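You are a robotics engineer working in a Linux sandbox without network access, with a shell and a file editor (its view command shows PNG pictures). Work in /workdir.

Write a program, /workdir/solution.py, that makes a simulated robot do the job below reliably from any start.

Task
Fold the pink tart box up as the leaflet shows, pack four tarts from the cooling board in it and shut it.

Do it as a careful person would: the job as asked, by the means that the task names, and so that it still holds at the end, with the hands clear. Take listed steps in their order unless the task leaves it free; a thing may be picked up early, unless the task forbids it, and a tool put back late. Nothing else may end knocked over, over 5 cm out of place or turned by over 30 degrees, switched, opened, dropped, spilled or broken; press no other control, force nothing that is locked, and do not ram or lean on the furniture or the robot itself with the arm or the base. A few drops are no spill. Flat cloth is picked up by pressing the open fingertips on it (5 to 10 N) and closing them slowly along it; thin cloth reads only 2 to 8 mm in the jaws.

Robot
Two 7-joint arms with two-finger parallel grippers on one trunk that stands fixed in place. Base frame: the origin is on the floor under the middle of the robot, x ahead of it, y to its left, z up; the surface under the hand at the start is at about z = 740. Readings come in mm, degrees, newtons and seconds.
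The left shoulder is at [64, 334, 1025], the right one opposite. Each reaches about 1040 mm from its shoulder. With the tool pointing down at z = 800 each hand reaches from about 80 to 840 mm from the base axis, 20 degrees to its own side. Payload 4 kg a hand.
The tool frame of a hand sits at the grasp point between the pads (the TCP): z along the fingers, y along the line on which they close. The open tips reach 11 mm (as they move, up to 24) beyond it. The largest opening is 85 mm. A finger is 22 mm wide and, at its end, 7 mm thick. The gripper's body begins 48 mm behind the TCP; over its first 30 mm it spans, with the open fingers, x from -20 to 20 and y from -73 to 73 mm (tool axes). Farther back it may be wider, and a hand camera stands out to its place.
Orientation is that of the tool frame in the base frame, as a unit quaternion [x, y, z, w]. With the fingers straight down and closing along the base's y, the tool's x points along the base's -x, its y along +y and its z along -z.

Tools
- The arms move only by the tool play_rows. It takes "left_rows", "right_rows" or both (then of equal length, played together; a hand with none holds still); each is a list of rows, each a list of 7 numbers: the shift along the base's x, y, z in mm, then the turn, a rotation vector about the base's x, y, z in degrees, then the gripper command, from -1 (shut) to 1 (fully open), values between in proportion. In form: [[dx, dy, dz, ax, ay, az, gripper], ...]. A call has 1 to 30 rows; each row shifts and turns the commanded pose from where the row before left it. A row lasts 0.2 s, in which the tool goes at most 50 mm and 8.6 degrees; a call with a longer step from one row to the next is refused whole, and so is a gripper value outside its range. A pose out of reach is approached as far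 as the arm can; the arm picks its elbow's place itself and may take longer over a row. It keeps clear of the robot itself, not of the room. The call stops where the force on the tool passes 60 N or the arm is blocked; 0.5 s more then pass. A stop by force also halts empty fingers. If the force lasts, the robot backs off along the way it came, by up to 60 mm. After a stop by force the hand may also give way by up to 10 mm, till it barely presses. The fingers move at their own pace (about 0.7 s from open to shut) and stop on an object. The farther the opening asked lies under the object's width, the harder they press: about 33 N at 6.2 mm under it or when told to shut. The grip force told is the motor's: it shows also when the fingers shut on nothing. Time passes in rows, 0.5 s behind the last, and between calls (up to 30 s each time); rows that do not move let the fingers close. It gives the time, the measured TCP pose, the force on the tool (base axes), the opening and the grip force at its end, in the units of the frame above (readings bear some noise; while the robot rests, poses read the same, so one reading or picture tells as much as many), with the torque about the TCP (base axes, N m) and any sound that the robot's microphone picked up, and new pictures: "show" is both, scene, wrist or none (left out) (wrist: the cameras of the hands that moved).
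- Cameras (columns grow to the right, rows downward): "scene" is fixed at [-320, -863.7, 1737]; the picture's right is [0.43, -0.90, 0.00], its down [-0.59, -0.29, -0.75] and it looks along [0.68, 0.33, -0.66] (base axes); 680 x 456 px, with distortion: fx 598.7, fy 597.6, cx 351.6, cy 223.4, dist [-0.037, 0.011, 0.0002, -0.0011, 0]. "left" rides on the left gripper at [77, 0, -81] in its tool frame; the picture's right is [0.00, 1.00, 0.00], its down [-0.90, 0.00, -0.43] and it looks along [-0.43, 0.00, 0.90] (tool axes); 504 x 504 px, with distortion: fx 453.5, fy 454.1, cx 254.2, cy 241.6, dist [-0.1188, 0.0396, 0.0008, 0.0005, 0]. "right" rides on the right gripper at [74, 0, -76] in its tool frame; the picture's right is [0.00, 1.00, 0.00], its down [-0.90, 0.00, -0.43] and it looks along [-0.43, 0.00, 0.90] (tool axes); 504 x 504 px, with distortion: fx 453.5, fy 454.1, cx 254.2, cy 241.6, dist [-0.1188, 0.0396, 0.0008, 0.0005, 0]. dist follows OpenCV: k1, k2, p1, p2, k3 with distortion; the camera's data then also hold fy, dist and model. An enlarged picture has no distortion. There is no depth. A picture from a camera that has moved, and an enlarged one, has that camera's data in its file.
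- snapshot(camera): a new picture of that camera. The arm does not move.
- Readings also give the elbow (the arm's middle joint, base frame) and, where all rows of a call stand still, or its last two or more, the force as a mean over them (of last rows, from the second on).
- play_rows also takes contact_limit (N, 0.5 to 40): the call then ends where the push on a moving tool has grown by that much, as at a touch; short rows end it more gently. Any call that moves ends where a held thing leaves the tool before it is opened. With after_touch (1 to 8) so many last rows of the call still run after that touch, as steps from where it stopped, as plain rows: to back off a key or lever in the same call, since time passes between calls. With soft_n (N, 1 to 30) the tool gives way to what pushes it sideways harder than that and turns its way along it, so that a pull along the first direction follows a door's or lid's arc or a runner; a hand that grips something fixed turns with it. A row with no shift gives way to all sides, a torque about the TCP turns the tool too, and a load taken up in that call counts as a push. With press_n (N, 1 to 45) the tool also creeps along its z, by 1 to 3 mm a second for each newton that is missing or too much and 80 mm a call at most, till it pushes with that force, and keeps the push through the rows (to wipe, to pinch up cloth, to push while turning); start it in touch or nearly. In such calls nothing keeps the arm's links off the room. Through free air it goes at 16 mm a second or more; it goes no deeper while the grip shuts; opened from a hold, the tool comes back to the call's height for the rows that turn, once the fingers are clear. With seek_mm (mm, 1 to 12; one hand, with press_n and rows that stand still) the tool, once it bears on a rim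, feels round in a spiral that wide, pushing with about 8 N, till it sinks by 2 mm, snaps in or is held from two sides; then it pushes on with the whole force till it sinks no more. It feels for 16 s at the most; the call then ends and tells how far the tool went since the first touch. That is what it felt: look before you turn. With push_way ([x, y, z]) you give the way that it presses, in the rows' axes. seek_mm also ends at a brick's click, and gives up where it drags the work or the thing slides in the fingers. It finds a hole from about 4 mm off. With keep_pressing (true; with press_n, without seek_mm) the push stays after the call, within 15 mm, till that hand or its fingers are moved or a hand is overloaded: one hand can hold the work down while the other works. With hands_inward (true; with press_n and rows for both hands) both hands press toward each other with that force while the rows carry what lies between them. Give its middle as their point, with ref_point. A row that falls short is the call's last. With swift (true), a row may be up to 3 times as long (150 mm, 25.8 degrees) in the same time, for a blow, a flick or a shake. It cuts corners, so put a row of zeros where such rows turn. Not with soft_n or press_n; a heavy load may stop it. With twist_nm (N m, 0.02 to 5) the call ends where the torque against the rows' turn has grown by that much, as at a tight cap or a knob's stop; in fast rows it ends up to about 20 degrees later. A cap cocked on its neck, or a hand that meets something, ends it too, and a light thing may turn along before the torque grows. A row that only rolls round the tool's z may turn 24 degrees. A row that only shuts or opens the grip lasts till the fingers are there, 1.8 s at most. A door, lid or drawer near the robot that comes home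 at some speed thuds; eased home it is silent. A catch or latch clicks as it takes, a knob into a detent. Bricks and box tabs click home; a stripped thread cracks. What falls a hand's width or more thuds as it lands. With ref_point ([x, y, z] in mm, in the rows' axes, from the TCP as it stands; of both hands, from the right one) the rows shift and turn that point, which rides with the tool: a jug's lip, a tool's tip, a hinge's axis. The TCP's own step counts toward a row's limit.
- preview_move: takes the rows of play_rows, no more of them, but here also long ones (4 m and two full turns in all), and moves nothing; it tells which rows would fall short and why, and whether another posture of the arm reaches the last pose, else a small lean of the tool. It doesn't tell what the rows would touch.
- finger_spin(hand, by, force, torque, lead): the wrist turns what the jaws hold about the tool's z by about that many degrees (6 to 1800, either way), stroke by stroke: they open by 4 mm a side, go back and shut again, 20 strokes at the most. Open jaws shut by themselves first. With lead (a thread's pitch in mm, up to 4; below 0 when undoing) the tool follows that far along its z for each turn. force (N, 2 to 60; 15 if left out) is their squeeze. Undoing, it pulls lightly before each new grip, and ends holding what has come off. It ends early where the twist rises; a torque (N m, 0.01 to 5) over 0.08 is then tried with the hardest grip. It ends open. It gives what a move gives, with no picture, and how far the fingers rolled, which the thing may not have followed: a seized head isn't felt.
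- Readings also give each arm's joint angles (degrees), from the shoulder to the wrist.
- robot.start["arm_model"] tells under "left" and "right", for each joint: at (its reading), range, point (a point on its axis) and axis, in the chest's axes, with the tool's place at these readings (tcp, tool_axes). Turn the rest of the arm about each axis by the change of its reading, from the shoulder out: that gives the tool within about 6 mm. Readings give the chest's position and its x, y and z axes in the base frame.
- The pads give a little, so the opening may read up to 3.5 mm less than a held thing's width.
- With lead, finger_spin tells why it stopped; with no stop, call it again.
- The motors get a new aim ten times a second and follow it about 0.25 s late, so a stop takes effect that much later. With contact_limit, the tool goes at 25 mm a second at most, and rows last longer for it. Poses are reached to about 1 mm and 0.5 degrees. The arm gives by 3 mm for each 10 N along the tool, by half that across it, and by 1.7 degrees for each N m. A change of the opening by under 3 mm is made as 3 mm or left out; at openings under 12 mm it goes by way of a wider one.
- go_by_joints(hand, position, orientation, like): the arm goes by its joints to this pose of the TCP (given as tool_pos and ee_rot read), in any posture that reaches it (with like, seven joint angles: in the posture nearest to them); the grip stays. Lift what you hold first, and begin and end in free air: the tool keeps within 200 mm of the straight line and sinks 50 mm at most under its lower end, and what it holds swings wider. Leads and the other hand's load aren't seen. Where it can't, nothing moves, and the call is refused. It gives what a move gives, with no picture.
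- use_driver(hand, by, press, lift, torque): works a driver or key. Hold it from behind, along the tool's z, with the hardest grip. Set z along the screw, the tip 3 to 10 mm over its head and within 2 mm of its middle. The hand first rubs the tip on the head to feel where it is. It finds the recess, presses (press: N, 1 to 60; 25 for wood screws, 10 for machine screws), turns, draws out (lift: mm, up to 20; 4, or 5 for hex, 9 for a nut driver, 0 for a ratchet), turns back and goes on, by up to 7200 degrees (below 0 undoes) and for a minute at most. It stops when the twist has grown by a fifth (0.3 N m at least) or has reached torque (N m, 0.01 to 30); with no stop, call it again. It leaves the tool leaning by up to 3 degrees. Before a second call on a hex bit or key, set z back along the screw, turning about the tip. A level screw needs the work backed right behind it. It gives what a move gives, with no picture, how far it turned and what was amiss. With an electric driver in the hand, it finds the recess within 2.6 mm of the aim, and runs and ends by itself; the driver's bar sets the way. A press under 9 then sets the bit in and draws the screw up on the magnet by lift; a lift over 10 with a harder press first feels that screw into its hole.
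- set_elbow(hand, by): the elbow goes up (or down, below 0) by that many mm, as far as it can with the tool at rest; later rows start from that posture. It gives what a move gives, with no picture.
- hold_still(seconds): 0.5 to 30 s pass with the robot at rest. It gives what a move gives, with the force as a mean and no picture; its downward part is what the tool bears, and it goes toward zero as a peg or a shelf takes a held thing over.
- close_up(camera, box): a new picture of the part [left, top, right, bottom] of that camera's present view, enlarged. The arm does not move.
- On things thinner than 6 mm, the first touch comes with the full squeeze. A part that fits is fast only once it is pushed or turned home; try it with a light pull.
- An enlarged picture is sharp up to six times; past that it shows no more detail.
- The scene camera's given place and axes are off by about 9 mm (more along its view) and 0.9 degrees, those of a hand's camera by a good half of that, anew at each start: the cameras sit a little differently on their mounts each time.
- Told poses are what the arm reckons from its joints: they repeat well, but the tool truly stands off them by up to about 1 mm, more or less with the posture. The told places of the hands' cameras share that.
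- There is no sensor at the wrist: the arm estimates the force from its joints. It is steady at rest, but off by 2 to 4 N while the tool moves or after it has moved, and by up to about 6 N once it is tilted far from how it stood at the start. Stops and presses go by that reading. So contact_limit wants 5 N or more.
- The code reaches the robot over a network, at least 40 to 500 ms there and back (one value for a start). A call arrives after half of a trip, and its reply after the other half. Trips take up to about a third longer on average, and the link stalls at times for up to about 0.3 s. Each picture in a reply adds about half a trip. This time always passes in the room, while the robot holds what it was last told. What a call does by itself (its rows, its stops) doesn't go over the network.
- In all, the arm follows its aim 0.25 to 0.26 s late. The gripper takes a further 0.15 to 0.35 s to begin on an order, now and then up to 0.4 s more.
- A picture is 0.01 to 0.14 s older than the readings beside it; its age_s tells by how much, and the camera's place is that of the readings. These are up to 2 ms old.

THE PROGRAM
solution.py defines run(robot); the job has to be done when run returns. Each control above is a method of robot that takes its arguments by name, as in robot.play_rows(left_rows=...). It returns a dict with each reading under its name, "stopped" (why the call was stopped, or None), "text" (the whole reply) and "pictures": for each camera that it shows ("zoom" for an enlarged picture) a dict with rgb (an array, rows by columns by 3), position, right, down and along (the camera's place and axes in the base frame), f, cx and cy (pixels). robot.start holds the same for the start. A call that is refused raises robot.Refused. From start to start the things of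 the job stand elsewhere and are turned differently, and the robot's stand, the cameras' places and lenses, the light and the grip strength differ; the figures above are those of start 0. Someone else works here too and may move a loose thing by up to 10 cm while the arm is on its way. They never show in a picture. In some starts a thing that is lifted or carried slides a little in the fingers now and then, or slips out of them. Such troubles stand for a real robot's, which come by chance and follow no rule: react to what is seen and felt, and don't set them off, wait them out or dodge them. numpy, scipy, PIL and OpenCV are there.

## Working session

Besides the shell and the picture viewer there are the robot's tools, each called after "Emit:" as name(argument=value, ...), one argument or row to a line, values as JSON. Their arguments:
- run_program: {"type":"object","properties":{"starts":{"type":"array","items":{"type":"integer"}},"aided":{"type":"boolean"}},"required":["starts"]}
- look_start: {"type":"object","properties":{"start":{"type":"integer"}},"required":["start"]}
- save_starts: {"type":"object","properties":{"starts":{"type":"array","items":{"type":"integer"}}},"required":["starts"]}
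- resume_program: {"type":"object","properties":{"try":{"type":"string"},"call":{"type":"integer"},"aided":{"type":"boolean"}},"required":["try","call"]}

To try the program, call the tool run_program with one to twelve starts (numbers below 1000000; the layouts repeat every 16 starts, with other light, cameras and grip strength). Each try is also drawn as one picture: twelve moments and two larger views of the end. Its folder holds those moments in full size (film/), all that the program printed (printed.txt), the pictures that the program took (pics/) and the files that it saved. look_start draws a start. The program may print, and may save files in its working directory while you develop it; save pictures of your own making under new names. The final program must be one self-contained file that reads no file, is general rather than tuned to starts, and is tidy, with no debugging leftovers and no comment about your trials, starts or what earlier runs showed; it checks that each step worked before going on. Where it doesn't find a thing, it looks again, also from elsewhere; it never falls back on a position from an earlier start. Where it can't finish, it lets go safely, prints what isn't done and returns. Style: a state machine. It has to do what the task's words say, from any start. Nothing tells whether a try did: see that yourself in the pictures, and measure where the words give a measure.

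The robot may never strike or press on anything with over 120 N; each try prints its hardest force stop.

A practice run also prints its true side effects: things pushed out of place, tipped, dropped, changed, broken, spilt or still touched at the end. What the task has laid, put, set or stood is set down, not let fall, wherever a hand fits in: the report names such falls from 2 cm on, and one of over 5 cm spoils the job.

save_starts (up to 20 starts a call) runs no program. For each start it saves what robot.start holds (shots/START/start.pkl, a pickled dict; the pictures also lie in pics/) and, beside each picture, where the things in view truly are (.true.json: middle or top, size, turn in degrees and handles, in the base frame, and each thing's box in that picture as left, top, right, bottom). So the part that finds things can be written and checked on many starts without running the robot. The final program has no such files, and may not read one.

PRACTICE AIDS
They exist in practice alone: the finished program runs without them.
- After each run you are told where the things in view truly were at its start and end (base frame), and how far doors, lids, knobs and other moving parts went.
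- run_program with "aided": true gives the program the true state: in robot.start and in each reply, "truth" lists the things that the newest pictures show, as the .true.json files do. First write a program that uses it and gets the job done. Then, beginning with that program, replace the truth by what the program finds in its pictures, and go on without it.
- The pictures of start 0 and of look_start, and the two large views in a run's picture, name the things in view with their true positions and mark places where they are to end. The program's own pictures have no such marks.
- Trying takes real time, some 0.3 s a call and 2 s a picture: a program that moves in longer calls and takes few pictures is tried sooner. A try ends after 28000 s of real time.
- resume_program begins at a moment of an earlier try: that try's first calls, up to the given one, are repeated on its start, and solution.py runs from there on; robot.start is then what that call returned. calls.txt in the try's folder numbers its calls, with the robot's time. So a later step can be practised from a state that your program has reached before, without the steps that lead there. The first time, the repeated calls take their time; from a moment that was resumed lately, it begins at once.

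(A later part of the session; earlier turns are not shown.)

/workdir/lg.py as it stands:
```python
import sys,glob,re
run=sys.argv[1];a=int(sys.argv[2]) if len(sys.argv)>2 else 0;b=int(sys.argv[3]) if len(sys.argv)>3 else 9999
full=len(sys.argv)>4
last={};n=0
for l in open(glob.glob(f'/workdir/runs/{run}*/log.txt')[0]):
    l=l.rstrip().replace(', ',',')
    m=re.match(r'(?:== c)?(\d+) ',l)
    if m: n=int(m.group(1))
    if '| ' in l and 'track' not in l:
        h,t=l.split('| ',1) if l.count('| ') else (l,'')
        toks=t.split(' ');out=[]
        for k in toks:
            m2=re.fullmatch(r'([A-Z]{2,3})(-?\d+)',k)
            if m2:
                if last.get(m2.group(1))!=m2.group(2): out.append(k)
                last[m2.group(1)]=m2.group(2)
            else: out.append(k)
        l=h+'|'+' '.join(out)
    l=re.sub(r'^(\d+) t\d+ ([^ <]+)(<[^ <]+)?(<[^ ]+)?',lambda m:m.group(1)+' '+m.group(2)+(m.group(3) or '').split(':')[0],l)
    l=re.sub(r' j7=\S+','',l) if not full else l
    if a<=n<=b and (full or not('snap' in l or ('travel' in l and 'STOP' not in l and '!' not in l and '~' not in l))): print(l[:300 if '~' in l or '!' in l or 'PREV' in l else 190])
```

```bash
cd /workdir && sed -n 1,440p src/e_job.py
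```

```text
# --------------------------------------------------------------------------------- the job

CAMERA, GAZE = vec(75, 0, -78), vec(-0.43, 0, 0.9)
HOLDING_FORCES, SPRING_BACK = (34, 28, 23), 0.6
Fold = namedtuple('Fold', 'least rest peak')
FOLDS = {'side': Fold(86, 91, 155), 'front ear': Fold(77, 83, 146), 'back ear': Fold(88, 93, 162),
         'wing': Fold(91, 96, 162), 'flap': Fold(56, 65, 115)}
LATCHED = {'front wall': 90.0, 'wall top': 84.0, 'inner wall': 96.0, 'left side': 90.0,
           'right side': 90.0, 'left front ear': 90.0, 'right front ear': 90.0}
ROLL_WAY = [((-150, 62), (-178, 28)), ((-100, 73), (-128, 36)), ((-53, 75), (-84, 35)),
            ((-41, 56), (-83, 33)), ((-42, 34), (-83, 25)), ((-53, 19), (-84, 18)),
            ((-60, 10), (-84, 10)), ((-66, 7), (-84, 7))]
TART_TOP, TART_RADIUS, BOARD = 16.0, 26.0, 10.0
TART_GRIP, LOW_CARRY, HIGH_CARRY = 45.5, 34 + TART_TOP, 52 + TART_TOP
SLOTS = [vec(x, y, CARD + TART_TOP) for x, y in ((32, -32), (-32, 32), (-32, -32), (32, 32))]
GOALS = {'fold_right_side': 'folding up the sides', 'fold_back_ears': 'folding in the ears',
         'roll_front': 'latching the front wall', 'fold_back_wall': 'raising the back wall',
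         'fold_lid': "folding the lid's wings and flap", 'check_box': 'packing four tarts',
         'shut_lid': 'shutting the lid'}
AGAIN = {'survey': 'find_box', 'place_box': 'find_box', 'calibrate': 'place_box',
         'find_tart': 'check_box', 'pick_tart': 'check_box',
         'place_tart': 'check_box', 'stow_box': 'shut_lid'}


def nearest_to(rays):
    """The point nearest to these (eye, direction) rays, and by how much it misses them."""
    across = [np.eye(3) - np.outer(way, way) for _, way in rays]
    point = np.linalg.solve(sum(across), sum(part @ eye for part, (eye, _) in zip(across, rays)))
    return point, max(np.linalg.norm(part @ (point - eye)) for part, (eye, _) in zip(across, rays))


def lid_front(lid):
    """With the back wall upright, as (y, z): the front end of the lid's outer face, the lid's
    direction and its inward normal."""
    along, inward = vec(*cos_sin(90 + lid)), vec(*cos_sin(180 + lid))
    return vec(81.5, 44.7) + along * PANELS['lid'].length - inward * CARD / 2, along, inward


def straddling(lid, ahead):
    """Fingertip places astride the lid's front fold: one on the lid, one against the flap."""
    front, along, inward = lid_front(lid)
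    return front + along * (ahead - 37.5), front + along * ahead + inward * 19


def pressing(lid, rise):
    """Fingertip places with one tip on the lid and the other lifted clear in front."""
    on_lid = straddling(lid, -9)[0]
    return on_lid, on_lid + vec(*cos_sin(180 - rise)) * 42


def mount_spreads(camera):
    return {(camera, k): spread for k, spread in enumerate((5, 5, 10, 0.7, 0.7, 0.7))}


class Job:
    """The states of the job. Each one returns the name of the next or raises Failure."""

    def __init__(self, robot):
        self.robot, self.readings = robot, dict(robot.start)
        self.left, self.right = (Arm(robot, self.readings, side) for side in ('left', 'right'))
        self.left.other, self.right.other = self.right, self.left
        self.sight = Sight(740.0)
        self.state = self.sight.state
        self.table = None
        self.after_placing, self.rubs = 'calibrate', Counter()
        self.board = self.tart = self.slot = self.carrier = self.source = self.in_hand = None
        self.tarts = []

    @property
    def box(self):
        return self.sight.box

    # ---- looking

    def picture(self, camera):
        picture = self.robot.snapshot(camera=camera)['pictures'][camera]
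        view = View(camera, picture, [corners for arm in (self.left, self.right)
                                      for corners in arm.outline(whole=arm.side != camera)])
        view.mount(self.state)
        return view

    def picture_of(self, arm, target, distance, roll=0, tilt=25):
        """A picture of a base frame point from a distance, the tool rolled and tilted about so."""
        home = arm.homeward(BASE, target)

        def pose(lean):
            axes = tool(lean[0], home + lean[1], home + 180 + roll)
            return Pose(target - axes @ (CAMERA + distance * GAZE), axes, WIDE)

        leans = itertools.product(range(0, 61, 5), roll * np.linspace(0, 1, 5))
        arm.travel(BASE, pose(min(leans, key=lambda lean: (
            abs(lean[0] - tilt) + 0.2 * abs(lean[1] - roll) + 3 * arm.strain(BASE, [pose(lean)], 670)))))
        return self.picture(arm.side)

    def upright(self, points):
        """Axes for the right hand, as upright as its reach to these box frame points allows."""
        home = self.right.homeward(self.box, vec(*points[0]))
        return self.right.stance(self.box, points, (0, 0, 26), (home, home, home), 180)

    def station(self, arm, y):
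        """The pose from which a hand looks at the box round y, clear of the other hand."""
        if arm is self.right:
            point = vec(-65, y, 200)
            axes = self.upright([point])
        else:
            point = vec(115, y, 185)
            axes = arm.stance(self.box, [point], (45, 35, 55), (0, -35, 25))
        return backed(Pose(point, axes, WIDE), TIP)

    def look(self, arm, y):
        """Look at the box from the hand's station, and from elsewhere if it is not seen there."""
        arm.rise(self.box, 130)
        for shift in (0, 70, -70):
            arm.travel(self.box, self.station(arm, y + shift))
            view = self.picture(arm.side)
            if self.sight.track(view):
                break
        else:
            raise Astray('the box was not recognised')
        for holder in (self.left, self.right):
            if holder.holding:
                position, axes, _ = holder.pose(self.box)
                if np.linalg.norm((position + lowest_point(axes))[:2] - holder.holding) > 14:
                    raise Failure('the box has slid under the holding fingers')
        return view

    @contextmanager
    def working_on(self, arm, y, *ranges):
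        """Measure the hinges after the work. If it fails, later pictures search for them."""
        self.sight.unsure = ranges
        yield
        self.look(arm, y)
        self.sight.unsure = ()

    def calibrate_on(self, views, spread):
        """Fit the box's place and the cameras' mounts to several views."""
        before, free = dict(self.state), {'x': spread, 'y': spread, 'yaw': spread / 3}
        for view in views:
            free.update(mount_spreads(view.camera))
        if min(self.sight.fit(views, free, (24, 16, 10, 6, 3, 2, 2))) < 0.5:
            self.state.clear()
            self.state.update(before)
            raise Failure('the views of the box disagree')

    def park(self, arm):
        if arm is self.left:
            point = vec(190, -70, 150)
            axes = arm.stance(self.box, [point], (40, 20, 55), (0, -20, 40))
        else:
            point = vec(-20, 235, 270)
            axes = self.upright([point])
        if np.linalg.norm(arm.pose(self.box).position - point) > 20:
            arm.rise(self.box, 130)
            arm.travel(self.box, Pose(point, axes))
        if abs(arm.read('joint angles')[2]) > 100:
            arm.straighten()

    def approach(self, arm, frame, way):
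        """Travel to the first of these poses, in a posture from which the others are in reach."""
        if not arm.reaches(frame, way):
            self.park(arm)
            if not arm.reaches(frame, way):
                arm.straighten(turn_over=True)
        arm.travel(frame, way[0])

    def stand_aside(self):
        """Take the left hand away from the table."""
        arm, point = self.left, vec(300, 150, self.state['z'] + 310)
        if np.linalg.norm(arm.pose().position - point) > 20:
            aside = Pose(point, tool(20, arm.homeward(BASE, point)))
            if self.table is None:
                arm.travel(BASE, aside)
            else:
                self.approach(arm, BASE, [aside])

    def edge_at(self, y):
        """The box frame x of the table's edge at this y."""
        inside, further = self.table.frame.from_base(self.box.to_base([(0, y, 0), (1, y, 0)]))[:, 0]
        return -inside / (further - inside)

    def placed_within(self, tolerance):
        return all(abs(self.edge_at(y) - OVERHANG_EDGE) < tolerance for y in (-130, 130))

    # ---- touching

    def probe(self, frame, pose):
        """Lower the shut right fingers onto the surface that they would just touch in this pose.
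        Returns its height in the base frame."""
        arm = self.right
        arm.move(frame, [shifted(pose, 0, 0, 9)])
        for depth in (3, 7, 11):
            arm.move(frame, [shifted(pose, 0, 0, -depth), PAUSE], step=6)
            found = arm.pose(frame)
            if found.position[2] > pose.position[2] - depth + 1.2:
                return frame.origin[2] + found.position[2] + (TIP_CORNERS @ found.axes.T)[:, 2].min()
        raise Failure('the fingers found no surface')

    def touch_table(self, frame, pose):
        """Returns the height in this frame at which the right fingers meet the bare table."""
        height = self.probe(frame, pose)
        if height > self.state['z'] + 2:
            raise Failure('the fingers came down on something')
        return height - frame.origin[2]

    def hold(self, arm, x, y, tilt, toward):
        """Press the card onto the table with shut fingers, and keep pressing."""
        if arm.holding == (x, y):
            return
        self.park(arm.other)
        self.look(arm, y)
        if not self.placed_within(18):
            raise Astray('the box has left its place at the edge')
        points = [(x, y, 0), (x, y, 90)]
        if arm is self.right:
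            axes = arm.stance(self.box, points, (tilt, 0, tilt), (toward, toward, toward), 180)
        else:
            axes = arm.stance(self.box, points, (tilt, tilt - 4, tilt + 4), (toward, toward - 10, toward + 10))
        spot = Pose(vec(x, y, CARD) - lowest_point(axes), axes, 0)
        self.approach(arm, self.box, [shifted(spot, 0, 0, 90), spot])
        self.press_down(arm, spot)
        arm.holding = x, y

    def press_down(self, arm, spot):
        """Press on a spot and ease the sideways drag. An arm that is far stretched and gives too
        much presses less."""
        box = self.box
        if arm.touches(box, shifted(spot, 0, 0, 2.5), 10):
            raise Failure('the holding fingers met something on their way down')
        before = arm.force(box)
        for force in HOLDING_FORCES:
            press = dict(press_n=force, push_way=[0, 0, -1], keep_pressing=True)
            try:
                arm.move(box, [PAUSE] * 6, **press)
                drag = (arm.force(box) - before) * (0.35, 0.35, 0)
                arm.move(BASE, [Pose(arm.position + box.axes @ drag), PAUSE, PAUSE], **press)
                break
            except Failure as failure:
                if 'blocked' not in str(failure) or force == HOLDING_FORCES[-1]:
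                    raise
        arm.settle()
        if abs(arm.pose(box).position[2] - spot.position[2]) > 5:
            raise Failure('the holding fingers are not on the card')

    def overfold(self, arm, crease, axes, start, peak):
        """Carry a panel on to its peak angle, making up for the arm's give, and let it set."""
        box, radius = self.box, crease.length - 7
        way = [crease.touch(axes, angle, radius) for angle in np.arange(peak, start, -8.0)[::-1]]
        give = crease.directions(peak)[1] * (0.62, 0.62, 0.33)
        force = 4.0
        arm.move(box, way + [shifted(way[-1], *(give * force))], step=10)
        for _ in range(4):
            force = np.clip(force + 1.5 * (peak - crease.angle_at(arm.pose(box))), 0, 22)
            arm.move(box, [shifted(way[-1], *(give * force)), PAUSE, PAUSE])
        arm.wait(3)
        back = [crease.touch(axes, peak - less, radius) for less in (15, 35, 55, 70)]
        arm.move(box, back + [shifted(back[-1], *(crease.out * 25 + UP * 50))])

    def fold(self, name, arm, y, stroke, *also):
        """Repeat a stroke, each time further, until the panel is seen to rest where it should."""
        least, rest, peak = next(fold for kind, fold in FOLDS.items() if name.endswith(kind))
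        scans = [{hinge: np.arange(-55 if 'ear' in hinge else 0, 125, 3)} for hinge in (name, *also)]
        for attempt in range(5):
            angle = self.state[name]
            if angle >= least:
                return
            if attempt == 4:
                raise Failure(f'the {name} does not stay folded')
            if attempt and angle > least - 25:
                peak = min(peak + (rest - angle) / SPRING_BACK, 172)
            with self.working_on(arm, y, *scans):
                stroke(arm, name, angle, peak)
                self.state[name] = rest

    def lift_from_below(self, arm, name, angle, peak):
        """Fold a panel that overhangs the table."""
        box, panel = self.box, PANELS[name]
        x, y = panel.hinge[0], panel.hinge[1] - 10
        crease = Crease((x, y, CARD / 2), panel.out, UP, panel.length)
        axes = arm.stance(box, [(x - 30, y, 20), (x + 75, y, -10), (x + 75, y, 80)],
                          (50, 46, 56), (0, -35, 25))
        start = angle - (10 if angle < 20 else 20)
        under = crease.touch(axes, start, panel.length - 8)._replace(opening=0)
        self.approach(arm, box, [shifted(under, 40, 0, 90), shifted(under, 30, 0, 0), under,
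                                 crease.touch(axes, peak, panel.length - 7)])
        arm.move(box, [shifted(under, 30, 0, 0)])
        if arm.touches(box, under, 10):
            raise Failure(f'the finger could not get under the {name}')
        self.overfold(arm, crease, axes, start, peak)

    def lift_by_edge(self, arm, name, angle, peak):
        """Rub a flat panel's edge up off the table, in line with the holding hand, then fold the
        panel on beside that hand."""
        box, panel = self.box, PANELS[name]
        along = np.abs(np.cross(panel.out, UP))
        first, second = {'left side': (-50, 45), 'left wing': (195, 232), 'flap': (-10, -20)}[name]
        foot, out, length = panel.hinge * np.abs(panel.out), panel.out, panel.length
        floor = 0.0

        def stance(place):
            points = [foot + along * place + out * (length + 10) + UP * z for z in (0, 110)]
            return arm.stance(box, points, (0, -10, 26), [bearing(along)] * 3, bearing(out))

        def at_edge(place, reach, z):
            corners = TIP_CORNERS @ axes.T
            position = foot + along * (place - corners.mean(0) @ along)
            return Pose(position + out * (reach - (corners @ out).min())
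                        + UP * (z + floor - corners[:, 2].min()), axes, 0)

        def on_arc(place, degrees, squeeze, sink=0):
            c, s = cos_sin(degrees)
            return at_edge(place, length * c - squeeze, length * s - 1 - degrees / 15 - sink)

        if angle < 14:
            axes = stance(first)
            arm.travel(box, at_edge(first, length + 8, 175))
            floor = self.touch_table(box, at_edge(first, length + 8, 0))
            most = min(14 + self.rubs[name], 16)
            self.rubs[name] += 1
            arm.move(box, [at_edge(first, length + 8, -2), on_arc(first, 0, 1, 1),
                           on_arc(first, 0, most, 1), PAUSE], step=5)
            way = [on_arc(first, a, np.interp(a, (18, 40), (most, 7))) for a in (3, 7, 12, 18, 24, 32, 40, 48)]
            arm.move(box, way + [PAUSE], step=8)
            slipped = (arm.pose(box).position - way[-1].position) @ out < 2
            arm.move(box, [at_edge(first, length + 8, 0.7 * length)])
            if slipped:
                return arm.rise(box, 190)
        axes = stance(second)
        if angle >= 14:
            arm.travel(box, at_edge(second, length + 8, 175))
        arm.move(box, [at_edge(second, length + 8, 0.7 * length), at_edge(second, length + 8, 6)])
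        arm.move(box, [on_arc(second, a, 3, 6.5) for a in range(24, 73, 8)], step=10)
        crease = Crease(foot + along * second + UP * CARD / 2, out, UP, length)
        self.overfold(arm, crease, axes, 88, peak)
        arm.rise(box, 190)

    def swing_ear(self, arm, name, angle, peak):
        """Swing an ear of a standing side inward. Past the right angle the push would unfold the
        side, so there the fingers drag the ear downward."""
        box, panel = self.box, PANELS[name]
        sign = np.sign(panel.hinge[0])
        x = sign * (76.4 + 30 / np.tan(np.radians(self.state[panel.parent])))
        axes = arm.stance(box, [(sign * 115, 1.45 * panel.hinge[1], 20)], (0, -10, 20), [90] * 3,
                          180 - 75 * panel.out[1])

        def at(degrees, z):
            crease = Crease((x, panel.hinge[1], z), panel.out, (-sign, 0, 0), panel.length, top=44)
            return crease.touch(axes, degrees, panel.length - 12)._replace(opening=0)

        way = [at(a, np.interp(a, (95, peak), (21, 13))) for a in np.linspace(angle - 25, peak, 20)]
        self.approach(arm, box, [backed(way[0], 145), *way[::6]])
        arm.move(box, [backed(way[0], 35)])
        if arm.touches(box, way[0], 8):
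            raise Failure(f'the finger came down on the {name}')
        arm.move(box, way[1:], step=20)
        arm.wait(5)
        arm.move(box, [at(a, 11) for a in np.linspace(peak, 60, 6)[1:]] + [shifted(at(60, 11), 0, 0, 155)])

    def raise_wall(self, name, seconds):
        """The left hand lifts the front or back wall upright by its overhanging end."""
        arm, box, panel = self.left, self.box, PANELS[name]
        front, y = name == 'front wall', panel.hinge[1]
        radii, ends, length = ((82, 36), (63, 52), 94) if front else ((28, 22), (68, 62), 44)
        leans = ((50, 46, 56), (0, -75, 5)) if front else ((58, 54, 62), (-20, -30, -15))
        outermost = max(ends[0], self.edge_at(y + panel.out[1] * radii[0]) + 17)
        axes = arm.stance(box, [(ends[1], y, 35), (outermost + 45, y + panel.out[1] * radii[0], 0),
                                (outermost + 45, y + panel.out[1] * radii[0], 80)], *leans)

        def at(angle):
            x = np.interp(angle, (25, 60), (outermost, ends[1]))
            crease = Crease((x, y, CARD / 2), panel.out, UP, length, right=77)
            return crease.touch(axes, angle, np.interp(angle, (0, 60), radii))._replace(opening=0)

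        self.approach(arm, box, [shifted(at(0), 50, 0, 90), shifted(at(-8), 40, 0, 0), at(-8), at(90)])
        arm.move(box, [shifted(at(-8), 40, 0, 0)])
        if arm.touches(box, at(-8), 10):
            raise Failure(f'the finger could not get under the {name}')
        arm.move(box, [at(angle) for angle in np.linspace(0, 94.5, 14)], step=9)
        arm.wait(seconds)
        arm.move(box, [at(70), at(45), at(20), shifted(at(20), 50, 0, 0), shifted(at(20), 50, 0, 90)])
        self.state.update({name: 50.0} if front else {name: 35.0, 'lid': -11.0})

    def lean_jaws(self, places, x, lean, most):
        """The least lean from the one given with which the left jaws reach all these places."""
        return min(range(lean, most + 1, 2), key=lambda tried: tried + 3 * self.left.strain(
            self.box, [jaws(*place, x, tried) for place in places]))

    def tuck_inner_wall(self):
        """The open left jaws roll the inner wall over the ears, pinch it down and seat its tabs."""
        arm = self.left
        box, lean = self.box, self.lean_jaws(ROLL_WAY, 20, 30, 42)
        way = [jaws(*place, 20, lean) for place in ROLL_WAY]
        self.approach(arm, box, [shifted(way[0], 0, -35, 65), *way])
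        arm.move(box, [shifted(way[0], 0, -25, 10), way[0]])
        arm.move(box, way[1:4], step=8, swing=5)
        for pose in way[4:]:
            arm.move(box, [pose, PAUSE, PAUSE], step=6, swing=5)
        arm.move(box, [shifted(way[-1], 0, -3, 0)._replace(opening=0)] + [PAUSE] * 3)
        for rock, width in ((6, 18), (10, 14), (4, 10), (0, 10)):
            pose = jaws(vec(-84, 8) + vec(*cos_sin(rock)) * width, (-84, 8), 20, lean)
            arm.move(box, [pose._replace(opening=0)] + [PAUSE] * 3, step=3, swing=2)
        arm.move(box, [shifted(pose, 0, 0, -4)._replace(opening=0), PAUSE, pose._replace(opening=0)])
        arm.move(box, [Pose(opening=13)] + [PAUSE] * 3)
        arm.move(box, [Pose(opening=35), PAUSE, PAUSE, shifted(pose, 20, 0, 70)._replace(opening=35)])
        axes = arm.stance(box, [(0, -78, 47), (0, -78, 80)], (30, 24, 46), (0, -20, 20))
        seat = Pose(vec(0, -78, 47) - lowest_point(axes), axes, 0)
        arm.travel(box, shifted(seat, 0, 0, 30))
        arm.move(box, [seat])
        arm.move(box, [PAUSE] * 10, press_n=14, push_way=[0, 0, -1])
        self.state.update(LATCHED)

    # ---- tarts

    @staticmethod
    def tart_pose(top, axes, opening=None):
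        """The pose that has the fingertips round a tart, low on its wall."""
        share = np.degrees(np.arccos(min(-axes[2, 2], 1))) / 45
        grip = vec(-3 * share, 0, tip_length(50) - 10.5 + 2.5 * share)
        return Pose(top - UP * 0.5 - axes @ grip, axes, opening)

    def finger_room(self, top, axes):
        """How far the open fingers round a tart stay from the box's walls and the other tarts."""
        fingers = top + np.outer((-38, 38), axes[:, 1])
        walls = np.abs((np.abs(self.box.from_base(fingers)[:, :2]) - (76, 79)).max(1)) - CARD
        others = [np.linalg.norm((fingers - other)[:, :2], axis=1) - TART_RADIUS for other in self.tarts
                  if np.linalg.norm((other - top)[:2]) > TART_RADIUS]
        return np.min([walls, *others])

    def grasp(self, top):
        """The hand that reaches a tart with the least tilt and with room for its fingers, as
        (effort, arm, tool axes)."""
        options = []
        for arm, aside in itertools.product((self.right, self.left), range(-75, 91, 15)):
            toward = arm.homeward(BASE, top) + aside
            effort = (2 * (arm is self.left) + np.linalg.norm(top - arm.shoulder) / 200 + abs(aside) / 10
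                      + 4 * max(13 - self.finger_room(top, tool(0, toward)), 0))
            for tilt in range(0, 55, 2):
                pose = self.tart_pose(top, tool(tilt, toward))
                strain = arm.strain(BASE, [pose, shifted(pose, 0, 0, 40)], 705)
```

```bash
cd /workdir && sed -n 441,870p src/e_job.py
```

```text
                options.append((effort + tilt + strain, arm, pose.axes))
                if strain == 0:
                    break
        return min(options, key=lambda option: option[0])

    def sight_tart(self, arm, top):
        """The ray from the hand's camera to the tart that is nearest to this place."""
        view = self.picture(arm.side)
        seen = [found for _, found in find_tarts(view, top, 45)]
        if not seen:
            raise Failure('the tart is no longer there')
        return view.eye, min(seen, key=lambda found: np.linalg.norm(found - top))

    def holding_at(self, top, axes):
        """The pose that has the held tart's top at this base frame place."""
        return Pose(top - axes @ self.in_hand, axes)

    def carry(self, *way, step=20):
        """Move the held tart's top through these base frame places with the tool in these axes."""
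        self.carrier.move(BASE, [self.holding_at(top, axes) for top, axes, _ in way] + [PAUSE], step, swing=6)

    def set_down(self, top, axes):
        arm = self.carrier
        self.carry(Pose(top + UP, axes), step=6)
        self.carrier = None
        arm.move(BASE, [Pose(opening=58), PAUSE, PAUSE])
        arm.rise(self.box, 130)

    def put_back(self):
        """Return the held tart to where it was taken from."""
        (position, axes, _), (source, source_axes, _) = self.carrier.pose(), self.source
        top, high = position + axes @ self.in_hand, self.state['z'] + HIGH_CARRY
        self.carry(Pose(vec(*top[:2], high), axes), Pose(vec(*source[:2], high), source_axes))
        self.set_down(source, source_axes)

    def see_held_tart(self):
        """Check that the tart is held and see where it sits."""
        arm = self.carrier
        if arm.read('finger_force') < 0.6:
            self.carrier = None
            raise Failure('the tart is not in the fingers')
        view, (position, axes, _) = self.picture(arm.side), arm.pose()
        top = position + axes @ self.in_hand
        for _, found in find_tarts(view, top, 12, 1.0):
            if np.linalg.norm(found - top) < 14:
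                self.in_hand = (found - position) @ axes

    # ---- states

    def find_box(self):
        self.stand_aside()
        views = []
        for spot in (None, (560, -450), (620, -100), (620, 200), (400, -650)):
            if spot is not None:
                views.append(self.picture_of(self.right, vec(*spot, self.state['z']), 520, tilt=35))
            scene = self.picture('scene')
            self.state.update(x=600.0, y=-200.0, yaw=0.0)
            if self.sight.locate([scene, *views], 560, range(0, 360, 4)) > 0.45:
                return 'survey' if self.table is None else 'place_box'
        raise Failure('the box was not found')

    def survey(self):
        """Feel the table's height through the blank, calibrate the right camera and map the table."""
        arm = self.right
        views = [self.picture_of(arm, self.box.to_base((30, 70, 0)), 470)]
        if self.sight.locate(views, 140, range(-40, 41, 2)) < 0.45:
            raise Failure('the box is not where it was seen')
        box, axes = self.box, self.upright([(20, 55, 0), (20, 55, 60)])
        spot = Pose(vec(20, 55, CARD) - lowest_point(axes), axes, 0)
        arm.travel(box, shifted(spot, 0, 0, 50))
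        arm.touches(box, shifted(spot, 0, 0, -40), 7, step=3)
        self.state['z'] = self.probe(box, arm.pose(box)._replace(opening=0)) - CARD
        arm.rise(box, 120)
        for x, y, distance, roll in ((0, 0, 310, 75), (40, -170, 450, 0), (40, 260, 450, 0),
                                     (0, 110, 310, -75)):
            views.append(self.picture_of(arm, self.box.to_base((x, y, 0)), distance, roll))
        self.calibrate_on(views, 15)
        self.table = Table(self.sight, views)
        return 'place_box'

    def place_box(self):
        arm = self.right
        self.stand_aside()
        for count in range(16):
            view = self.picture_of(arm, self.box.to_base((0, 55, 0)), 400)
            if not self.sight.track(view):
                raise Failure('the box was lost while it was pushed')
            pusher = Pusher(self.sight, self.table, arm)
            if self.placed_within(6 + count / 3) and abs(pusher.place[0].imag - pusher.goal) < 14 + 2 * count:
                return self.after_placing
            push = pusher.plan()
            frame = Frame((*self.table.frame.origin[:2], self.state['z']), self.table.frame.yaw)
            start = Pose(push.start - lowest_point(push.axes), push.axes, 0)
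            arm.travel(frame, shifted(start, 0, 0, 70))
            z = self.touch_table(frame, start) - 0.7 if push.start[0] < 0 else -7
            end = shifted(start, *(push.direction * push.length + UP * z))
            arm.move(frame, [shifted(start, 0, 0, z)])
            arm.move(frame, [end, PAUSE], step=8)
            arm.move(frame, [shifted(end, *(-10 * push.direction + UP * lift)) for lift in (1, 70)])
            self.state['x'], self.state['y'], _ = frame.to_base(push.result[0])
            self.state['yaw'] = frame.yaw + push.result[1]
        raise Failure('the box could not be pushed to the edge')

    def calibrate(self):
        views = [self.picture_of(self.right, self.box.to_base((0, y, 0)), 300, roll, 10)
                 for y, roll in ((110, -75), (-20, 75), (0, -30))]
        self.park(self.right)
        for y in (-50, 40):
            self.left.travel(self.box, self.station(self.left, y))
            views.append(self.picture('left'))
        self.park(self.left)
        self.calibrate_on(views, 3)
        return 'fold_right_side'

    def fold_right_side(self):
        self.hold(self.right, -25, 20, 8, 180)
        self.look(self.left, -20)
        self.fold('right side', self.left, -20, self.lift_from_below, 'right front ear', 'right back ear')
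        return 'fold_left_side'

    def fold_left_side(self):
        self.hold(self.left, 10, -58, 38, -36)
        self.look(self.right, 0)
        self.fold('left side', self.right, 0, self.lift_by_edge, 'left front ear', 'left back ear')
        return 'fold_back_ears'

    def fold_back_ears(self):
        self.hold(self.left, 10, -58, 38, -36)
        for ear in ('left back ear', 'right back ear'):
            self.fold(ear, self.right, 20, self.swing_ear)
        return 'fold_front_ears'

    def fold_front_ears(self):
        if self.left.strain(self.box, [Pose(vec(-120, -115, 45), tool())]) == 0:
            arm = self.left
            self.hold(self.right, 0, 58, 28, 90)
        else:
            arm = self.right
            self.hold(self.left, 0, 58, 39, 18)
        self.look(arm, -20)
        for ear in ('left front ear', 'right front ear'):
            self.fold(ear, arm, -20, self.swing_ear)
        return 'roll_front'

    def roll_front(self):
        arm = self.left
        self.hold(self.right, 0, 45, 14, 125)
        self.look(arm, -60)
        if self.state['front wall'] < 44:
            with self.working_on(arm, -60, {'front wall': range(0, 90, 2)}):
                self.raise_wall('front wall', 4)
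        if self.state['front wall'] < 44:
            raise Failure('the front wall did not rise')
        with self.working_on(arm, -40, {'front wall': range(18, 91, 6), 'wall top': (0, 30, 60, 84),
                                        'inner wall': (0, 32, 64, 96)}):
            self.tuck_inner_wall()
        if self.state['front wall'] < 83 or arm.clicks < 2:
            raise Failure('the tabs did not click into their slots')
        self.state.update(LATCHED)
        return 'fold_back_wall'

    def fold_back_wall(self):
        self.hold(self.right, -20, -25, 8, 180)
        self.look(self.left, 110)
        with self.working_on(self.left, 110, {'back wall': range(70)}):
            self.raise_wall('back wall', 1)
        if self.state['back wall'] < 12:
            raise Failure('the back wall did not rise')
        return 'fold_lid'

    def fold_lid(self):
        self.hold(self.right, -20, -25, 8, 180)
        arm, box, radius = self.left, self.box, 88
        axes = arm.stance(box, [(5, 170, 0), (5, 110, 110), (65, 104, 140)], (40, 34, 52), (-5, -30, 10))
        way = [Pose(vec(5, 81.5, CARD) + vec(0, *cos_sin(angle)) * radius - lowest_point(axes), axes, 0)
               for angle in np.linspace(75, 0, 11)]
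        self.approach(arm, box, [shifted(way[0], 60, 0, 50), *way[::5]])
        arm.move(box, way[:1])
        arm.move(box, way[1:-1], step=12)
        self.press_down(arm, way[-1])
        self.state['back wall'] = self.state['lid'] = 0.0
        self.right.rise(box, 200)
        self.look(self.right, 200)
        for name in ('left wing', 'flap'):
            self.fold(name, self.right, 200, self.lift_by_edge)
        self.state.update({'back wall': 7.0, 'lid': -9.0})
        return 'fold_right_wing'

    def fold_right_wing(self):
        self.hold(self.right, -20, 215, 8, 180)
        self.look(self.left, 190)
        self.fold('right wing', self.left, 190, self.lift_from_below)
        return 'raise_lid'

    def raise_lid(self):
        self.hold(self.right, -20, -25, 8, 180)
        self.look(self.left, 110)
        with self.working_on(self.left, 80, {'back wall': range(70)}):
            self.raise_wall('back wall', 5)
        if self.state['back wall'] < 25:
            raise Failure('the lid did not stay up')
        return 'check_box'

    def check_box(self):
        """See which places in the box are filled, and choose the next one. A tart that lies across
        two places is moved first."""
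        self.park(self.left)
        view = self.look(self.right, 0)
        if not self.placed_within(35):
            raise Astray('the box has left its place at the edge')
        self.tarts = [top for _, top in find_tarts(view, self.box.to_base((0, 0, CARD + TART_TOP)), 60)]
        inside = [top for top in map(self.box.from_base, self.tarts) if np.abs(top[:2]).max() < 66]
        inside.sort(key=lambda top: min(np.linalg.norm(slot - top) for slot in SLOTS))

        def free_of(tops):
            return [slot for slot in SLOTS if all(np.linalg.norm(slot - top) > 52 for top in tops)]

        piled = any(np.linalg.norm(a - b) < 47 for a, b in itertools.combinations(inside, 2))
        if not piled and len(inside) >= 4:
            return 'shut_lid'
        if not piled and len(inside) + len(free_of(inside)) >= 4:
            self.slot = free_of(inside)[0]
            return 'find_tart'
        stray = inside.pop()
        self.tart = self.box.to_base(stray)
        self.slot = min(free_of(inside) or SLOTS, key=lambda slot: np.linalg.norm(slot - stray))
        return 'pick_tart'

    def find_tart(self):
        """Choose a tart. The nearest is kept for the last place, where the tool cannot lean."""
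        level = UP * (BOARD + TART_TOP)
        middle = self.box.origin + level

        def outside(view):
            tops = [top for _, top in find_tarts(view, middle, 600, 2.0)]
            return [top for top in tops if np.abs(self.box.from_base(top)[:2]).max() > 90]

        def guesses():
            if self.board is not None:
                yield self.board
            self.park(self.right)
            yield from outside(self.picture('scene'))[:2]
            yield from self.box.to_base(level + [(-40, -300, 0), (-220, -260, 0), (-220, -60, 0)])

        for guess in guesses():
            self.tarts = outside(self.picture_of(self.right, guess, 420, tilt=20))
            if self.tarts:
                tops = sorted(self.tarts, key=lambda top: self.grasp(top)[0])
                self.board, self.tart = np.mean(tops, 0), tops[min(1, len(tops) - 1)]
                return 'pick_tart'
        raise Failure('no tart was found')

    def pick_tart(self):
        """Fix the tart's place from two views and check it in a third before gripping it."""
        top, rays = self.tart, []
        _, arm, axes = self.grasp(top)
        opening = 70 if self.finger_room(top, axes) > 12 else 61
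        self.park(arm.other)
        for side in (-55, 0):
            pose = backed(self.tart_pose(top, axes, opening), 80)
            self.approach(arm, BASE, [shifted(pose, *(axes[:, 1] * side + UP * 25)), backed(pose, -80)])
            eye, top = self.sight_tart(arm, top)
            rays.append((eye, unit(top - eye)))
        top, gap = nearest_to(rays)
        if gap > 2.5 or not -4 < top[2] - self.state['z'] - TART_TOP < BOARD + 13:
            raise Failure('the tart moved while it was looked at')
        pose = self.tart_pose(top, axes, opening)
        arm.move(BASE, [shifted(pose, 0, 0, 30), PAUSE])
        if np.linalg.norm(self.sight_tart(arm, top)[1] - top) > 6:
            raise Failure('the tart moved while the hand came down')
        if arm.touches(BASE, pose, 6):
            raise Failure('the fingers came down on something')
        self.carrier, self.source, self.in_hand = arm, Pose(top, axes), (top - pose.position) @ axes
        arm.move(BASE, [Pose(opening=TART_GRIP), PAUSE, PAUSE])
        self.carry(Pose(vec(*top[:2], self.state['z'] + LOW_CARRY), axes), step=10)
        self.see_held_tart()
        return 'place_tart'

    def place_tart(self):
        arm, box, slot = self.carrier, self.box, self.slot
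        here = arm.pose(box)
        top = here.position + here.axes @ self.in_hand
        lean = 45 if slot[0] * slot[1] > 0 else bearing(-slot)
        axes = turn(UP * wrap(lean + 180 - bearing(here.axes[:, 0]))) @ here.axes
        shares = np.linspace(0, 1, 200)
        line = top + shares[:, None] * (slot - top)
        gate = line[np.argmax(np.abs(line[:, :2]).max(1) < 118)]
        spin = turn_vector(axes @ here.axes.T)
        self.carry(Pose(box.to_base((*gate[:2], LOW_CARRY)), box.axes @ turn(spin / 2) @ here.axes))
        self.see_held_tart()
        self.carry(Pose(box.to_base((*gate[:2], HIGH_CARRY)), box.axes @ turn(spin / 2) @ here.axes),
                   Pose(box.to_base((*slot[:2], HIGH_CARRY)), box.axes @ axes))
        self.see_held_tart()
        if arm.touches(BASE, self.holding_at(box.to_base(slot + UP * 25), box.axes @ axes), 6):
            raise Failure('the tart met something on its way into the box')
        self.set_down(box.to_base(slot), box.axes @ axes)
        return 'check_box'

    def shut_lid(self):
        left, right = self.left, self.right
        if self.sight.unsure:
            self.look(right, 0)
            if not self.placed_within(35):
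                raise Astray('the box has left its place at the edge')
        box = self.box
        self.park(right)
        self.sight.unsure = [{'back wall': range(12, 93, 4), 'lid': range(-12, 97, 4)}]
        places = (-60, 29), (-96, 29)
        pinch = jaws(*places, 44, self.lean_jaws([places], 44, 55, 61))
        self.approach(left, box, [shifted(pinch, 0, 0, 50), pinch])
        left.move(box, [pinch, Pose(opening=0), PAUSE])
        if not 5 < left.read('width') < 16:
            raise Failure('the front wall is not between the fingers')
        axes, back, lid = tool(20, 90, 180), self.state['back wall'], self.state['lid']

        def pushing(back, lid):
            out = vec(0, *cos_sin(back))
            hinge = vec(-35, 81.5, CARD / 2) + out * PANELS['back wall'].length
            crease = Crease(hinge, out, (0, -out[2], out[1]), 155)
            return crease.touch(axes, lid, np.interp(lid, (0, 60), (135, 105)))._replace(opening=0)

        right.travel(box, shifted(pushing(back - 8, lid), 0, 20, 130))
        right.move(box, [shifted(pushing(back - 8, lid), 0, 20, 0)])
        right.move(box, [pushing(angle, lid) for angle in np.linspace(back, 90, 12)], step=20)
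        right.move(box, [pushing(90, angle) for angle in np.linspace(min(lid, 50), 50, 10)], step=15)
        left.move(box, [Pose(opening=24), PAUSE, PAUSE, backed(pinch, 50)._replace(opening=24)])
        right.move(box, [pushing(90, angle) for angle in (55, 59, 63)], step=10)
        self.state.update({'back wall': 90.0, 'lid': 60.0})
        lean = self.lean_jaws([straddling(62, 16), straddling(81.5, -9), pressing(90, 8)], 35, 35, 47)
        first = jaws(*straddling(62, 16), 35, lean)
        beside = [backed(Pose(vec(x, -78, z), first.axes, 24), TIP) for x, z in ((112, 105), (108, 165))]
        left.move(box, beside + [backed(first, 60), PAUSE], step=25, swing=5)
        left.move(box, [backed(first, 10)])
        left.move(box, [first], step=8)
        prop = tool(15, 90)
        prop = Pose(vec(0, 84.5, 28) - prop @ vec(11, 0, tip_length(WIDE)), prop, WIDE)
        right.move(box, [shifted(pushing(90, 63), 0, 25, 40), Pose(prop.position + (-35, 45, 110))])
        right.travel(box, shifted(prop, 0, 45, 80))
        right.move(box, [shifted(prop, 0, 20, 0)])
        right.move(box, [prop], step=8)
        left.move(box, [jaws(*straddling(*at), 35, lean) for at in ((62, 4), (65, -9))] + [PAUSE], step=5)
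        left.move(box, [jaws(*straddling(at, -9), 35, lean) for at in (70, 74, 78, 81.5)] + [PAUSE], step=6)
        left.move(box, [jaws(*pressing(*at), 35, lean) for at in ((81.5, -5), (82, 8))] + [PAUSE],
                  step=6, swing=5)
        for angle in (86, 90):
            left.move(box, [jaws(*pressing(angle, 8), 35, lean), PAUSE, PAUSE], step=6)
        left.wait(5)
        left.rise(box, 110)
        right.move(box, [shifted(prop, 0, 25, 0), shifted(prop, 0, 25, 170)])
        self.state.update({'back wall': 88.0, 'lid': 91.0, 'flap': 86.0})
        return 'stow_box'

    def stow_box(self):
        """Check that the lid stays shut, and push the box wholly onto the table."""
        arm = self.left
        self.park(self.right)
        for _ in range(4):
            self.look(arm, 0)
            if self.state['back wall'] < 82 or self.state['back wall'] + self.state['lid'] < 176:
                raise Failure('the lid is not shut')
            box, lack = self.box, 90 - min(self.edge_at(-84), self.edge_at(84))
            if lack < 9:
                return 'done'
            y = np.clip(self.edge_at(-84) - self.edge_at(84), -30, 30)
            axes = arm.stance(box, [(78 - lack, y, 23), (110, y, 80)], (50, 46, 56), (0, -15, 15))
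            wall = Crease((76.4, y, CARD / 2), (1, 0, 0), UP, 44).touch(axes, 90, 23)._replace(opening=0)
            self.approach(arm, box, [shifted(wall, 25, 0, 60), wall, shifted(wall, -lack, 0, 0)])
            arm.move(box, [shifted(wall, 12, 0, 0)])
            arm.move(box, [shifted(wall, -lack, 0, 0), PAUSE], step=6)
            arm.move(box, [shifted(wall, 15 - lack, 0, 0), shifted(wall, 25 - lack, 0, 70)])
            self.state['x'], self.state['y'], _ = box.to_base((-lack, 0, 0))
        raise Failure('the box could not be pushed back from the edge')

    # ---- the machine

    def withdraw(self, arm):
        """Set down what a hand holds and take it out of the work."""
        arm.settle()
        if arm is self.carrier:
            self.put_back()
        elif not arm.holding:
            if 3 < arm.read('width') < 25:
                arm.move(BASE, [Pose(opening=32), PAUSE])
            if arm.pose(self.box).position[2] < 120:
                arm.move(BASE, [backed(Pose(arm.position, arm.axes), 60)], step=15)
        arm.rise(self.box, 200)

    def recover(self):
        """Take both hands out of the work, the holding one last, and then park them."""
        arms = sorted((self.left, self.right), key=lambda arm: arm.holding is not None)
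        actions = [(self.withdraw, arm) for arm in arms]
        if self.table is not None:
            actions += [(self.park, self.right), (self.park, self.left)]
        for action, arm in actions:
            try:
                action(arm)
            except (Failure, self.robot.Refused) as failure:
                print(f'While letting go: {failure}')

    def step(self, state):
        return getattr(self, state)()

    def run(self, state='find_box'):
        failures, reached = Counter(), 0
        while state != 'done':
            if state in GOALS:
                reached = list(GOALS).index(state)
            try:
                state = self.step(state)
            except (Failure, self.robot.Refused) as failure:
                print(f'{state}: {failure}')
                failures[state] += 1
                self.recover()
                if failures[state] > 3:
                    print('Not done:', ', '.join(list(GOALS.values())[reached:]))
                    return
                if isinstance(failure, Astray):
                    self.after_placing, state = state, 'place_box'
                else:
                    state = AGAIN.get(state, state)
        self.recover()


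def run(robot):
    Job(robot).run()
```

```bash
cd /workdir && grep -n "^==\|FAIL" runs/065_start26/log.txt | tail -14 | cut -c1-200; python lg.py 065_start26 448 486 full | cut -c1-250
```

```text
487:== c445 t915 place_tart err[0.0, 0.5, 0.9] -0.2 LID-6/-2 edge 47,39 | FW89 WT82 IW97 BW41 LID-2 FL93 LS90 LBE93 LFE90 LW97 RS90 RBE89 RFE90 RW98
496:== c453 t929 check_box err[0.0, 0.5, 0.9] -0.2 LID-6/-2 edge 47,39 | FW89 WT82 IW97 BW41 LID-2 FL93 LS90 LBE93 LFE90 LW97 RS90 RBE89 RFE90 RW98
500:== c455 t932 shut_lid err[0.0, 0.7, 0.9] -0.2 LID-6/-2 edge 47,39 | FW89 WT82 IW97 BW41 LID-2 FL93 LS90 LBE93 LFE90 LW97 RS90 RBE89 RFE90 RW98
525:== c480 t990 stow_box err[-0.7, -0.1, 0.9] -0.2 BW88/85 LID91/77 FL86/93 LBE93/90 edge 47,39 | FW89 WT82 IW97 BW85 LID77 FL93 LS90 LBE90 LFE90 LW97 RS90 RBE89 RFE90 RW98
532:FAILURE stow_box the lid is not shut
534:== c486 t1016 shut_lid err[-1.4, -2.2, 0.9] -0.0 FW87/89 BW58/52 LID47/54 FL86/93 LBE93/90 edge 47,37 | FW89 WT82 IW97 BW52 LID54 FL93 LS90 LBE90 LFE90 LW97 RS90 RBE88 RFE90 RW98
562:== c513 t1090 stow_box err[-1.8, -6.9, 0.9] 6.0 FW87/89 BW88/85 LID91/76 FL86/93 LBE93/89 edge 48,39 | FW89 WT82 IW96 BW85 LID76 FL93 LS92 LBE89 LFE90 LW96 RS91 RBE89 RFE90 RW97
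569:FAILURE stow_box the lid is not shut
572:== c520 t1118 shut_lid err[-1.7, -1.5, 0.9] 0.4 BW56/52 LID52/56 FL86/93 LBE92/89 RW94/97 edge 36,52 | FW89 WT82 IW96 BW52 LID56 FL93 LS92 LBE89 LFE90 LW96 RS91 RBE89 RFE90 RW97
600:== c547 t1193 stow_box err[-0.5, -7.6, 0.9] 8.5 WT80/82 BW88/85 LID91/77 FL86/93 LBE92/90 edge 38,53 | FW89 WT82 IW96 BW85 LID77 FL93 LS92 LBE90 LFE90 LW95 RS92 RBE89 RFE90 RW96
607:FAILURE stow_box the lid is not shut
610:== c554 t1232 shut_lid err[-0.9, -2.1, 0.9] -0.4 WT79/82 BW59/52 LID50/57 FL86/93 LBE92/90 RW93/96 edge 20,72 | FW89 WT82 IW96 BW52 LID57 FL93 LS92 LBE90 LFE90 LW95 RS92 RBE89 RFE90 RW96
638:== c581 t1306 stow_box err[-0.6, -3.7, 0.9] 3.7 FW84/89 WT79/83 BW88/85 LID91/77 FL86/93 LBE92/89 RW93/97 edge 22,73 | FW89 WT83 IW96 BW85 LID77 FL93 LS92 LBE89 LFE90 LW96 RS92 RBE89 RFE90 RW97
645:FAILURE stow_box the lid is not shut
448 carry:1418<place_tart R10 tip[32.1,33.3,56.4] F[1.6,-0.4,-1.6] w44.4g2.7 j7=11/31/3/114/-2/35/-9,el645 |box[0.0,0.5] -0.2
449 see_held_tart:1440<place_tart snap right |box[0.0,0.5] -0.2
450 touches:721<place_tart R1 tip[32.2,33.5,32.2] F[0.7,1.2,1.5] w44.4g2.8 j7=11/34/3/115/-2/31/-8,el633 |box[0.0,0.5] -0.2
451 carry:1418<set_down R5 tip[32.0,34.2,8.0] F[1.3,0.8,1.0] w44.4g3.3 j7=11/37/3/116/-2/27/-8,el620 |box[0.0,0.5] -0.2
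452 set_down:1424<place_tart R3 tip[31.9,34.0,10.7] F[1.2,0.9,1.3] w57.9g0.1 j7=11/37/3/116/-2/27/-8,el620 |box[0.0,0.5] -0.2
453 rise:805<set_down R4 tip[31.8,33.4,110.0] F[3.1,0.8,-2.0] w57.9g0.0 j7=11/25/4/111/-1/44/-9,el666 |box[0.0,0.5] -0.2
== c453 t929 check_box err[0.0,0.5,0.9] -0.2 LID-6/-2 edge 47,39 |
454 travel:761<look R7 tip[-65.5,0.2,213.8] F[3.0,1.3,-1.3] w84.9g0.0 j7=11/27/16/87/-8/67/-41,el658 |box[0.0,0.5] -0.2
455 look:1075<check_box snap right |box[0.0,0.5] -0.2
   track True 0.93 0.3s err[0.0,0.7,0.9] -0.2 LID-6/-2 | est
== c455 t932 shut_lid err[0.0,0.7,0.9] -0.2 LID-6/-2 edge 47,39 |
456 travel:761<park R7 tip[-19.6,235.7,258.7] F[4.0,1.2,-0.7] w84.9g0.0 j7=-2/2/22/112/-0/66/-23,el705 |box[0.0,0.7] -0.2
458 travel:761<approach L5 tip[38.1,-78.4,87.1] F[-3.1,-1.2,-0.5] w35.7g0.0 j7=30/52/-29/109/156/38/-143,el545 |box[0.0,0.7] -0.2
459 shut_lid:1709 L4 tip[36.4,-77.8,37.7] F[-3.3,0.2,-1.5] w9.6g31.7 j7=29/60/-29/109/162/44/-145,el500 |box[0.0,0.7] -0.2 FW90 IW98
460 travel:761<shut_lid R4 tip[-34.8,274.5,196.8] F[2.6,-0.8,0.4] w0.0g25.4 j7=-27/6/30/122/-27/59/25,el703 |box[0.0,0.7] -0.2
461 shut_lid:1721 R3 tip[-35.3,274.4,66.8] F[3.5,0.0,1.2] w0.0g25.9 j7=-38/25/20/133/-49/38/53,el666 |box[0.0,0.7] -0.2
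462 shut_lid:1722 R14 tip[-34.8,103.2,176.1] F[2.3,2.5,-0.3] w0.0g26.4 j7=-7/12/17/120/-32/45/-1,el696 |box[-0.7,-0.1] -0.2 LID6
463 shut_lid:1723 R10 tip[-35.2,4.6,114.6] F[2.0,2.8,3.1] w0.0g25.8 j7=0/24/11/116/-38/34/-7,el667 |box[-0.7,-0.1] -0.2 LID48
464 shut_lid:1724 L5 tip[77.2,-78.0,66.9] F[-2.8,0.2,-0.8] w24.3g0.1 j7=25/56/-34/117/159/48/-142,el525 |box[-0.7,-0.1] -0.2 FW89 IW97
465 shut_lid:1725 R3 tip[-35.5,-8.3,92.7] F[3.7,1.3,2.8] w0.0g25.1 j7=0/28/9/115/-41/30/-5,el656 |box[0.1,-0.7] -0.2 LID62
466 shut_lid:1730 L12 tip[61.2,-54.2,165.9] F[-1.3,0.1,-0.7] w42.3g0.1 j7=77/39/40/94/127/-26/-141,el608 |box[0.1,-0.7] -0.2 BW91
467 shut_lid:1731 L2 tip[31.8,-54.7,123.0] F[-2.0,-0.1,-0.9] w42.3g0.1 j7=72/45/35/90/124/-23/-139,el579 |box[0.1,-0.7] -0.2
468 shut_lid:1732 L2 tip[26.6,-55.0,115.3] F[-1.3,-0.0,0.2] w42.3g0.0 j7=71/46/34/89/123/-23/-139,el573 |box[0.1,-0.7] -0.2
469 shut_lid:1735 R5 tip[-34.7,134.1,123.4] F[3.4,-1.2,-0.7] w0.0g25.6 j7=-17/17/12/127/-40/37/14,el687 |box[0.1,-0.7] -0.2 LID60
470 travel:761<shut_lid R13 tip[-0.4,139.1,104.8] F[2.0,3.5,-0.5] w85.2g0.0 j7=-25/18/-6/132/-27/25/85,el685 |box[0.1,-0.7] -0.2 LID61 RBE90
471 shut_lid:1737 R2 tip[1.0,115.9,25.6] F[2.0,0.9,-1.4] w85.2g0.0 j7=-27/34/-15/133/-33/8/90,el635 |box[0.1,-0.7] -0.2 LID60
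472 shut_lid:1738 R3 tip[0.1,95.5,25.7] F[3.5,2.7,-0.3] w85.2g0.0 j7=-22/34/-13/131/-33/9/87,el634 |box[0.1,-0.7] -0.2 LID61
473 shut_lid:1739 L7 tip[27.3,-35.7,98.3] F[-2.0,-1.8,0.7] w42.9g1.1 j7=69/47/29/90/119/-20/-136,el570 |box[0.1,-0.7] 0.8 BW85 LID70 FL107 RBE89
474 shut_lid:1740 L9 tip[26.6,-46.4,62.1] F[-1.5,-1.0,-0.6] w42.9g0.0 j7=46/49/6/90/102/-22/-112,el558 |box[-0.7,-0.1] -0.2 BW87 LID84 FL109 LBE91
475 shut_lid:1741 L7 tip[26.5,-44.2,71.5] F[-3.0,-2.5,0.1] w41.7g0.5 j7=78/52/38/90/122/-17/-140,el538 |box[-0.7,1.4] -0.2 LID85 FL93 LBE89
476 shut_lid:1744 L4 tip[26.1,-44.1,63.4] F[-2.5,-1.1,0.7] w41.1g0.2 j7=77/53/36/90/121/-16/-139,el535 |box[-1.4,0.6] -0.2 BW89 LID87 LBE90 RBE90
477 shut_lid:1744 L4 tip[26.2,-44.6,55.9] F[-1.4,-0.2,-0.3] w41.1g0.0 j7=76/53/35/90/120/-15/-138,el532 |box[-1.4,0.6] -0.2 BW90 LID90
478 wait:647<shut_lid |box[-0.7,1.4] -0.2
479 rise:805<shut_lid L2 tip[26.7,-45.0,92.0] F[-1.5,-0.1,-1.0] w41.1g0.1 j7=80/51/42/89/123/-21/-141,el544 |box[-0.7,-0.1] -0.2 BW85 LID76 RBE89
480 shut_lid:1747 R5 tip[0.0,121.2,195.3] F[2.8,0.0,-1.9] w85.2g0.0 j7=-18/8/-2/121/-18/45/71,el702 |box[-0.7,-0.1] -0.2 LID77
== c480 t990 stow_box err[-0.7,-0.1,0.9] -0.2 BW88/85 LID91/77 FL86/93 LBE93/90 edge 47,39 |
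481 travel:761<park R13 tip[-19.6,234.0,259.3] F[1.4,-0.8,-0.7] w85.2g0.0 j7=-15/2/9/112/-0/66/-23,el705 |box[-0.7,-0.1] -0.2
482 rise:805<look L2 tip[26.5,-44.7,111.6] F[-1.4,-0.9,-1.2] w41.1g0.1 j7=81/50/44/88/126/-23/-144,el552 |box[-0.7,-0.1] -0.2 LID70
483 lift_elbow:796<travel L0 tip[26.3,-45.0,111.4] F[-0.9,-0.5,-0.3] w41.1g0.3 j7=71/46/26/88/160/-16/-171,el577 |box[-0.7,-0.1] -0.2 !left hand out of reach,approached as far as the arm can: row 1
484 travel:761<look L4 tip[124.2,0.7,194.2] F[-1.8,-0.3,-0.5] w84.3g0.2 j7=73/28/17/112/142/4/-156,el656 |box[-0.7,-0.1] -0.2 BW52 LID54 RBE88
485 look:1075<stow_box snap left |box[-0.7,-0.1] -0.2
   track True 0.84 15.0s err[-1.4,-2.2,0.9] -0.0 FW87/89 BW58/52 LID47/54 FL86/93 LBE93/90 | est BW58 LID47
FAILURE stow_box the lid is not shut
486 travel:761<park L4 tip[182.5,-70.3,140.9] F[-1.2,-1.2,-0.6] w84.3g0.0 j7=44/28/-9/122/146/12/-148,el657 |box[-1.4,-2.2] -0.0
== c486 t1016 shut_lid err[-1.4,-2.2,0.9] -0.0 FW87/89 BW58/52 LID47/54 FL86/93 LBE93/90 edge 47,37 |
```

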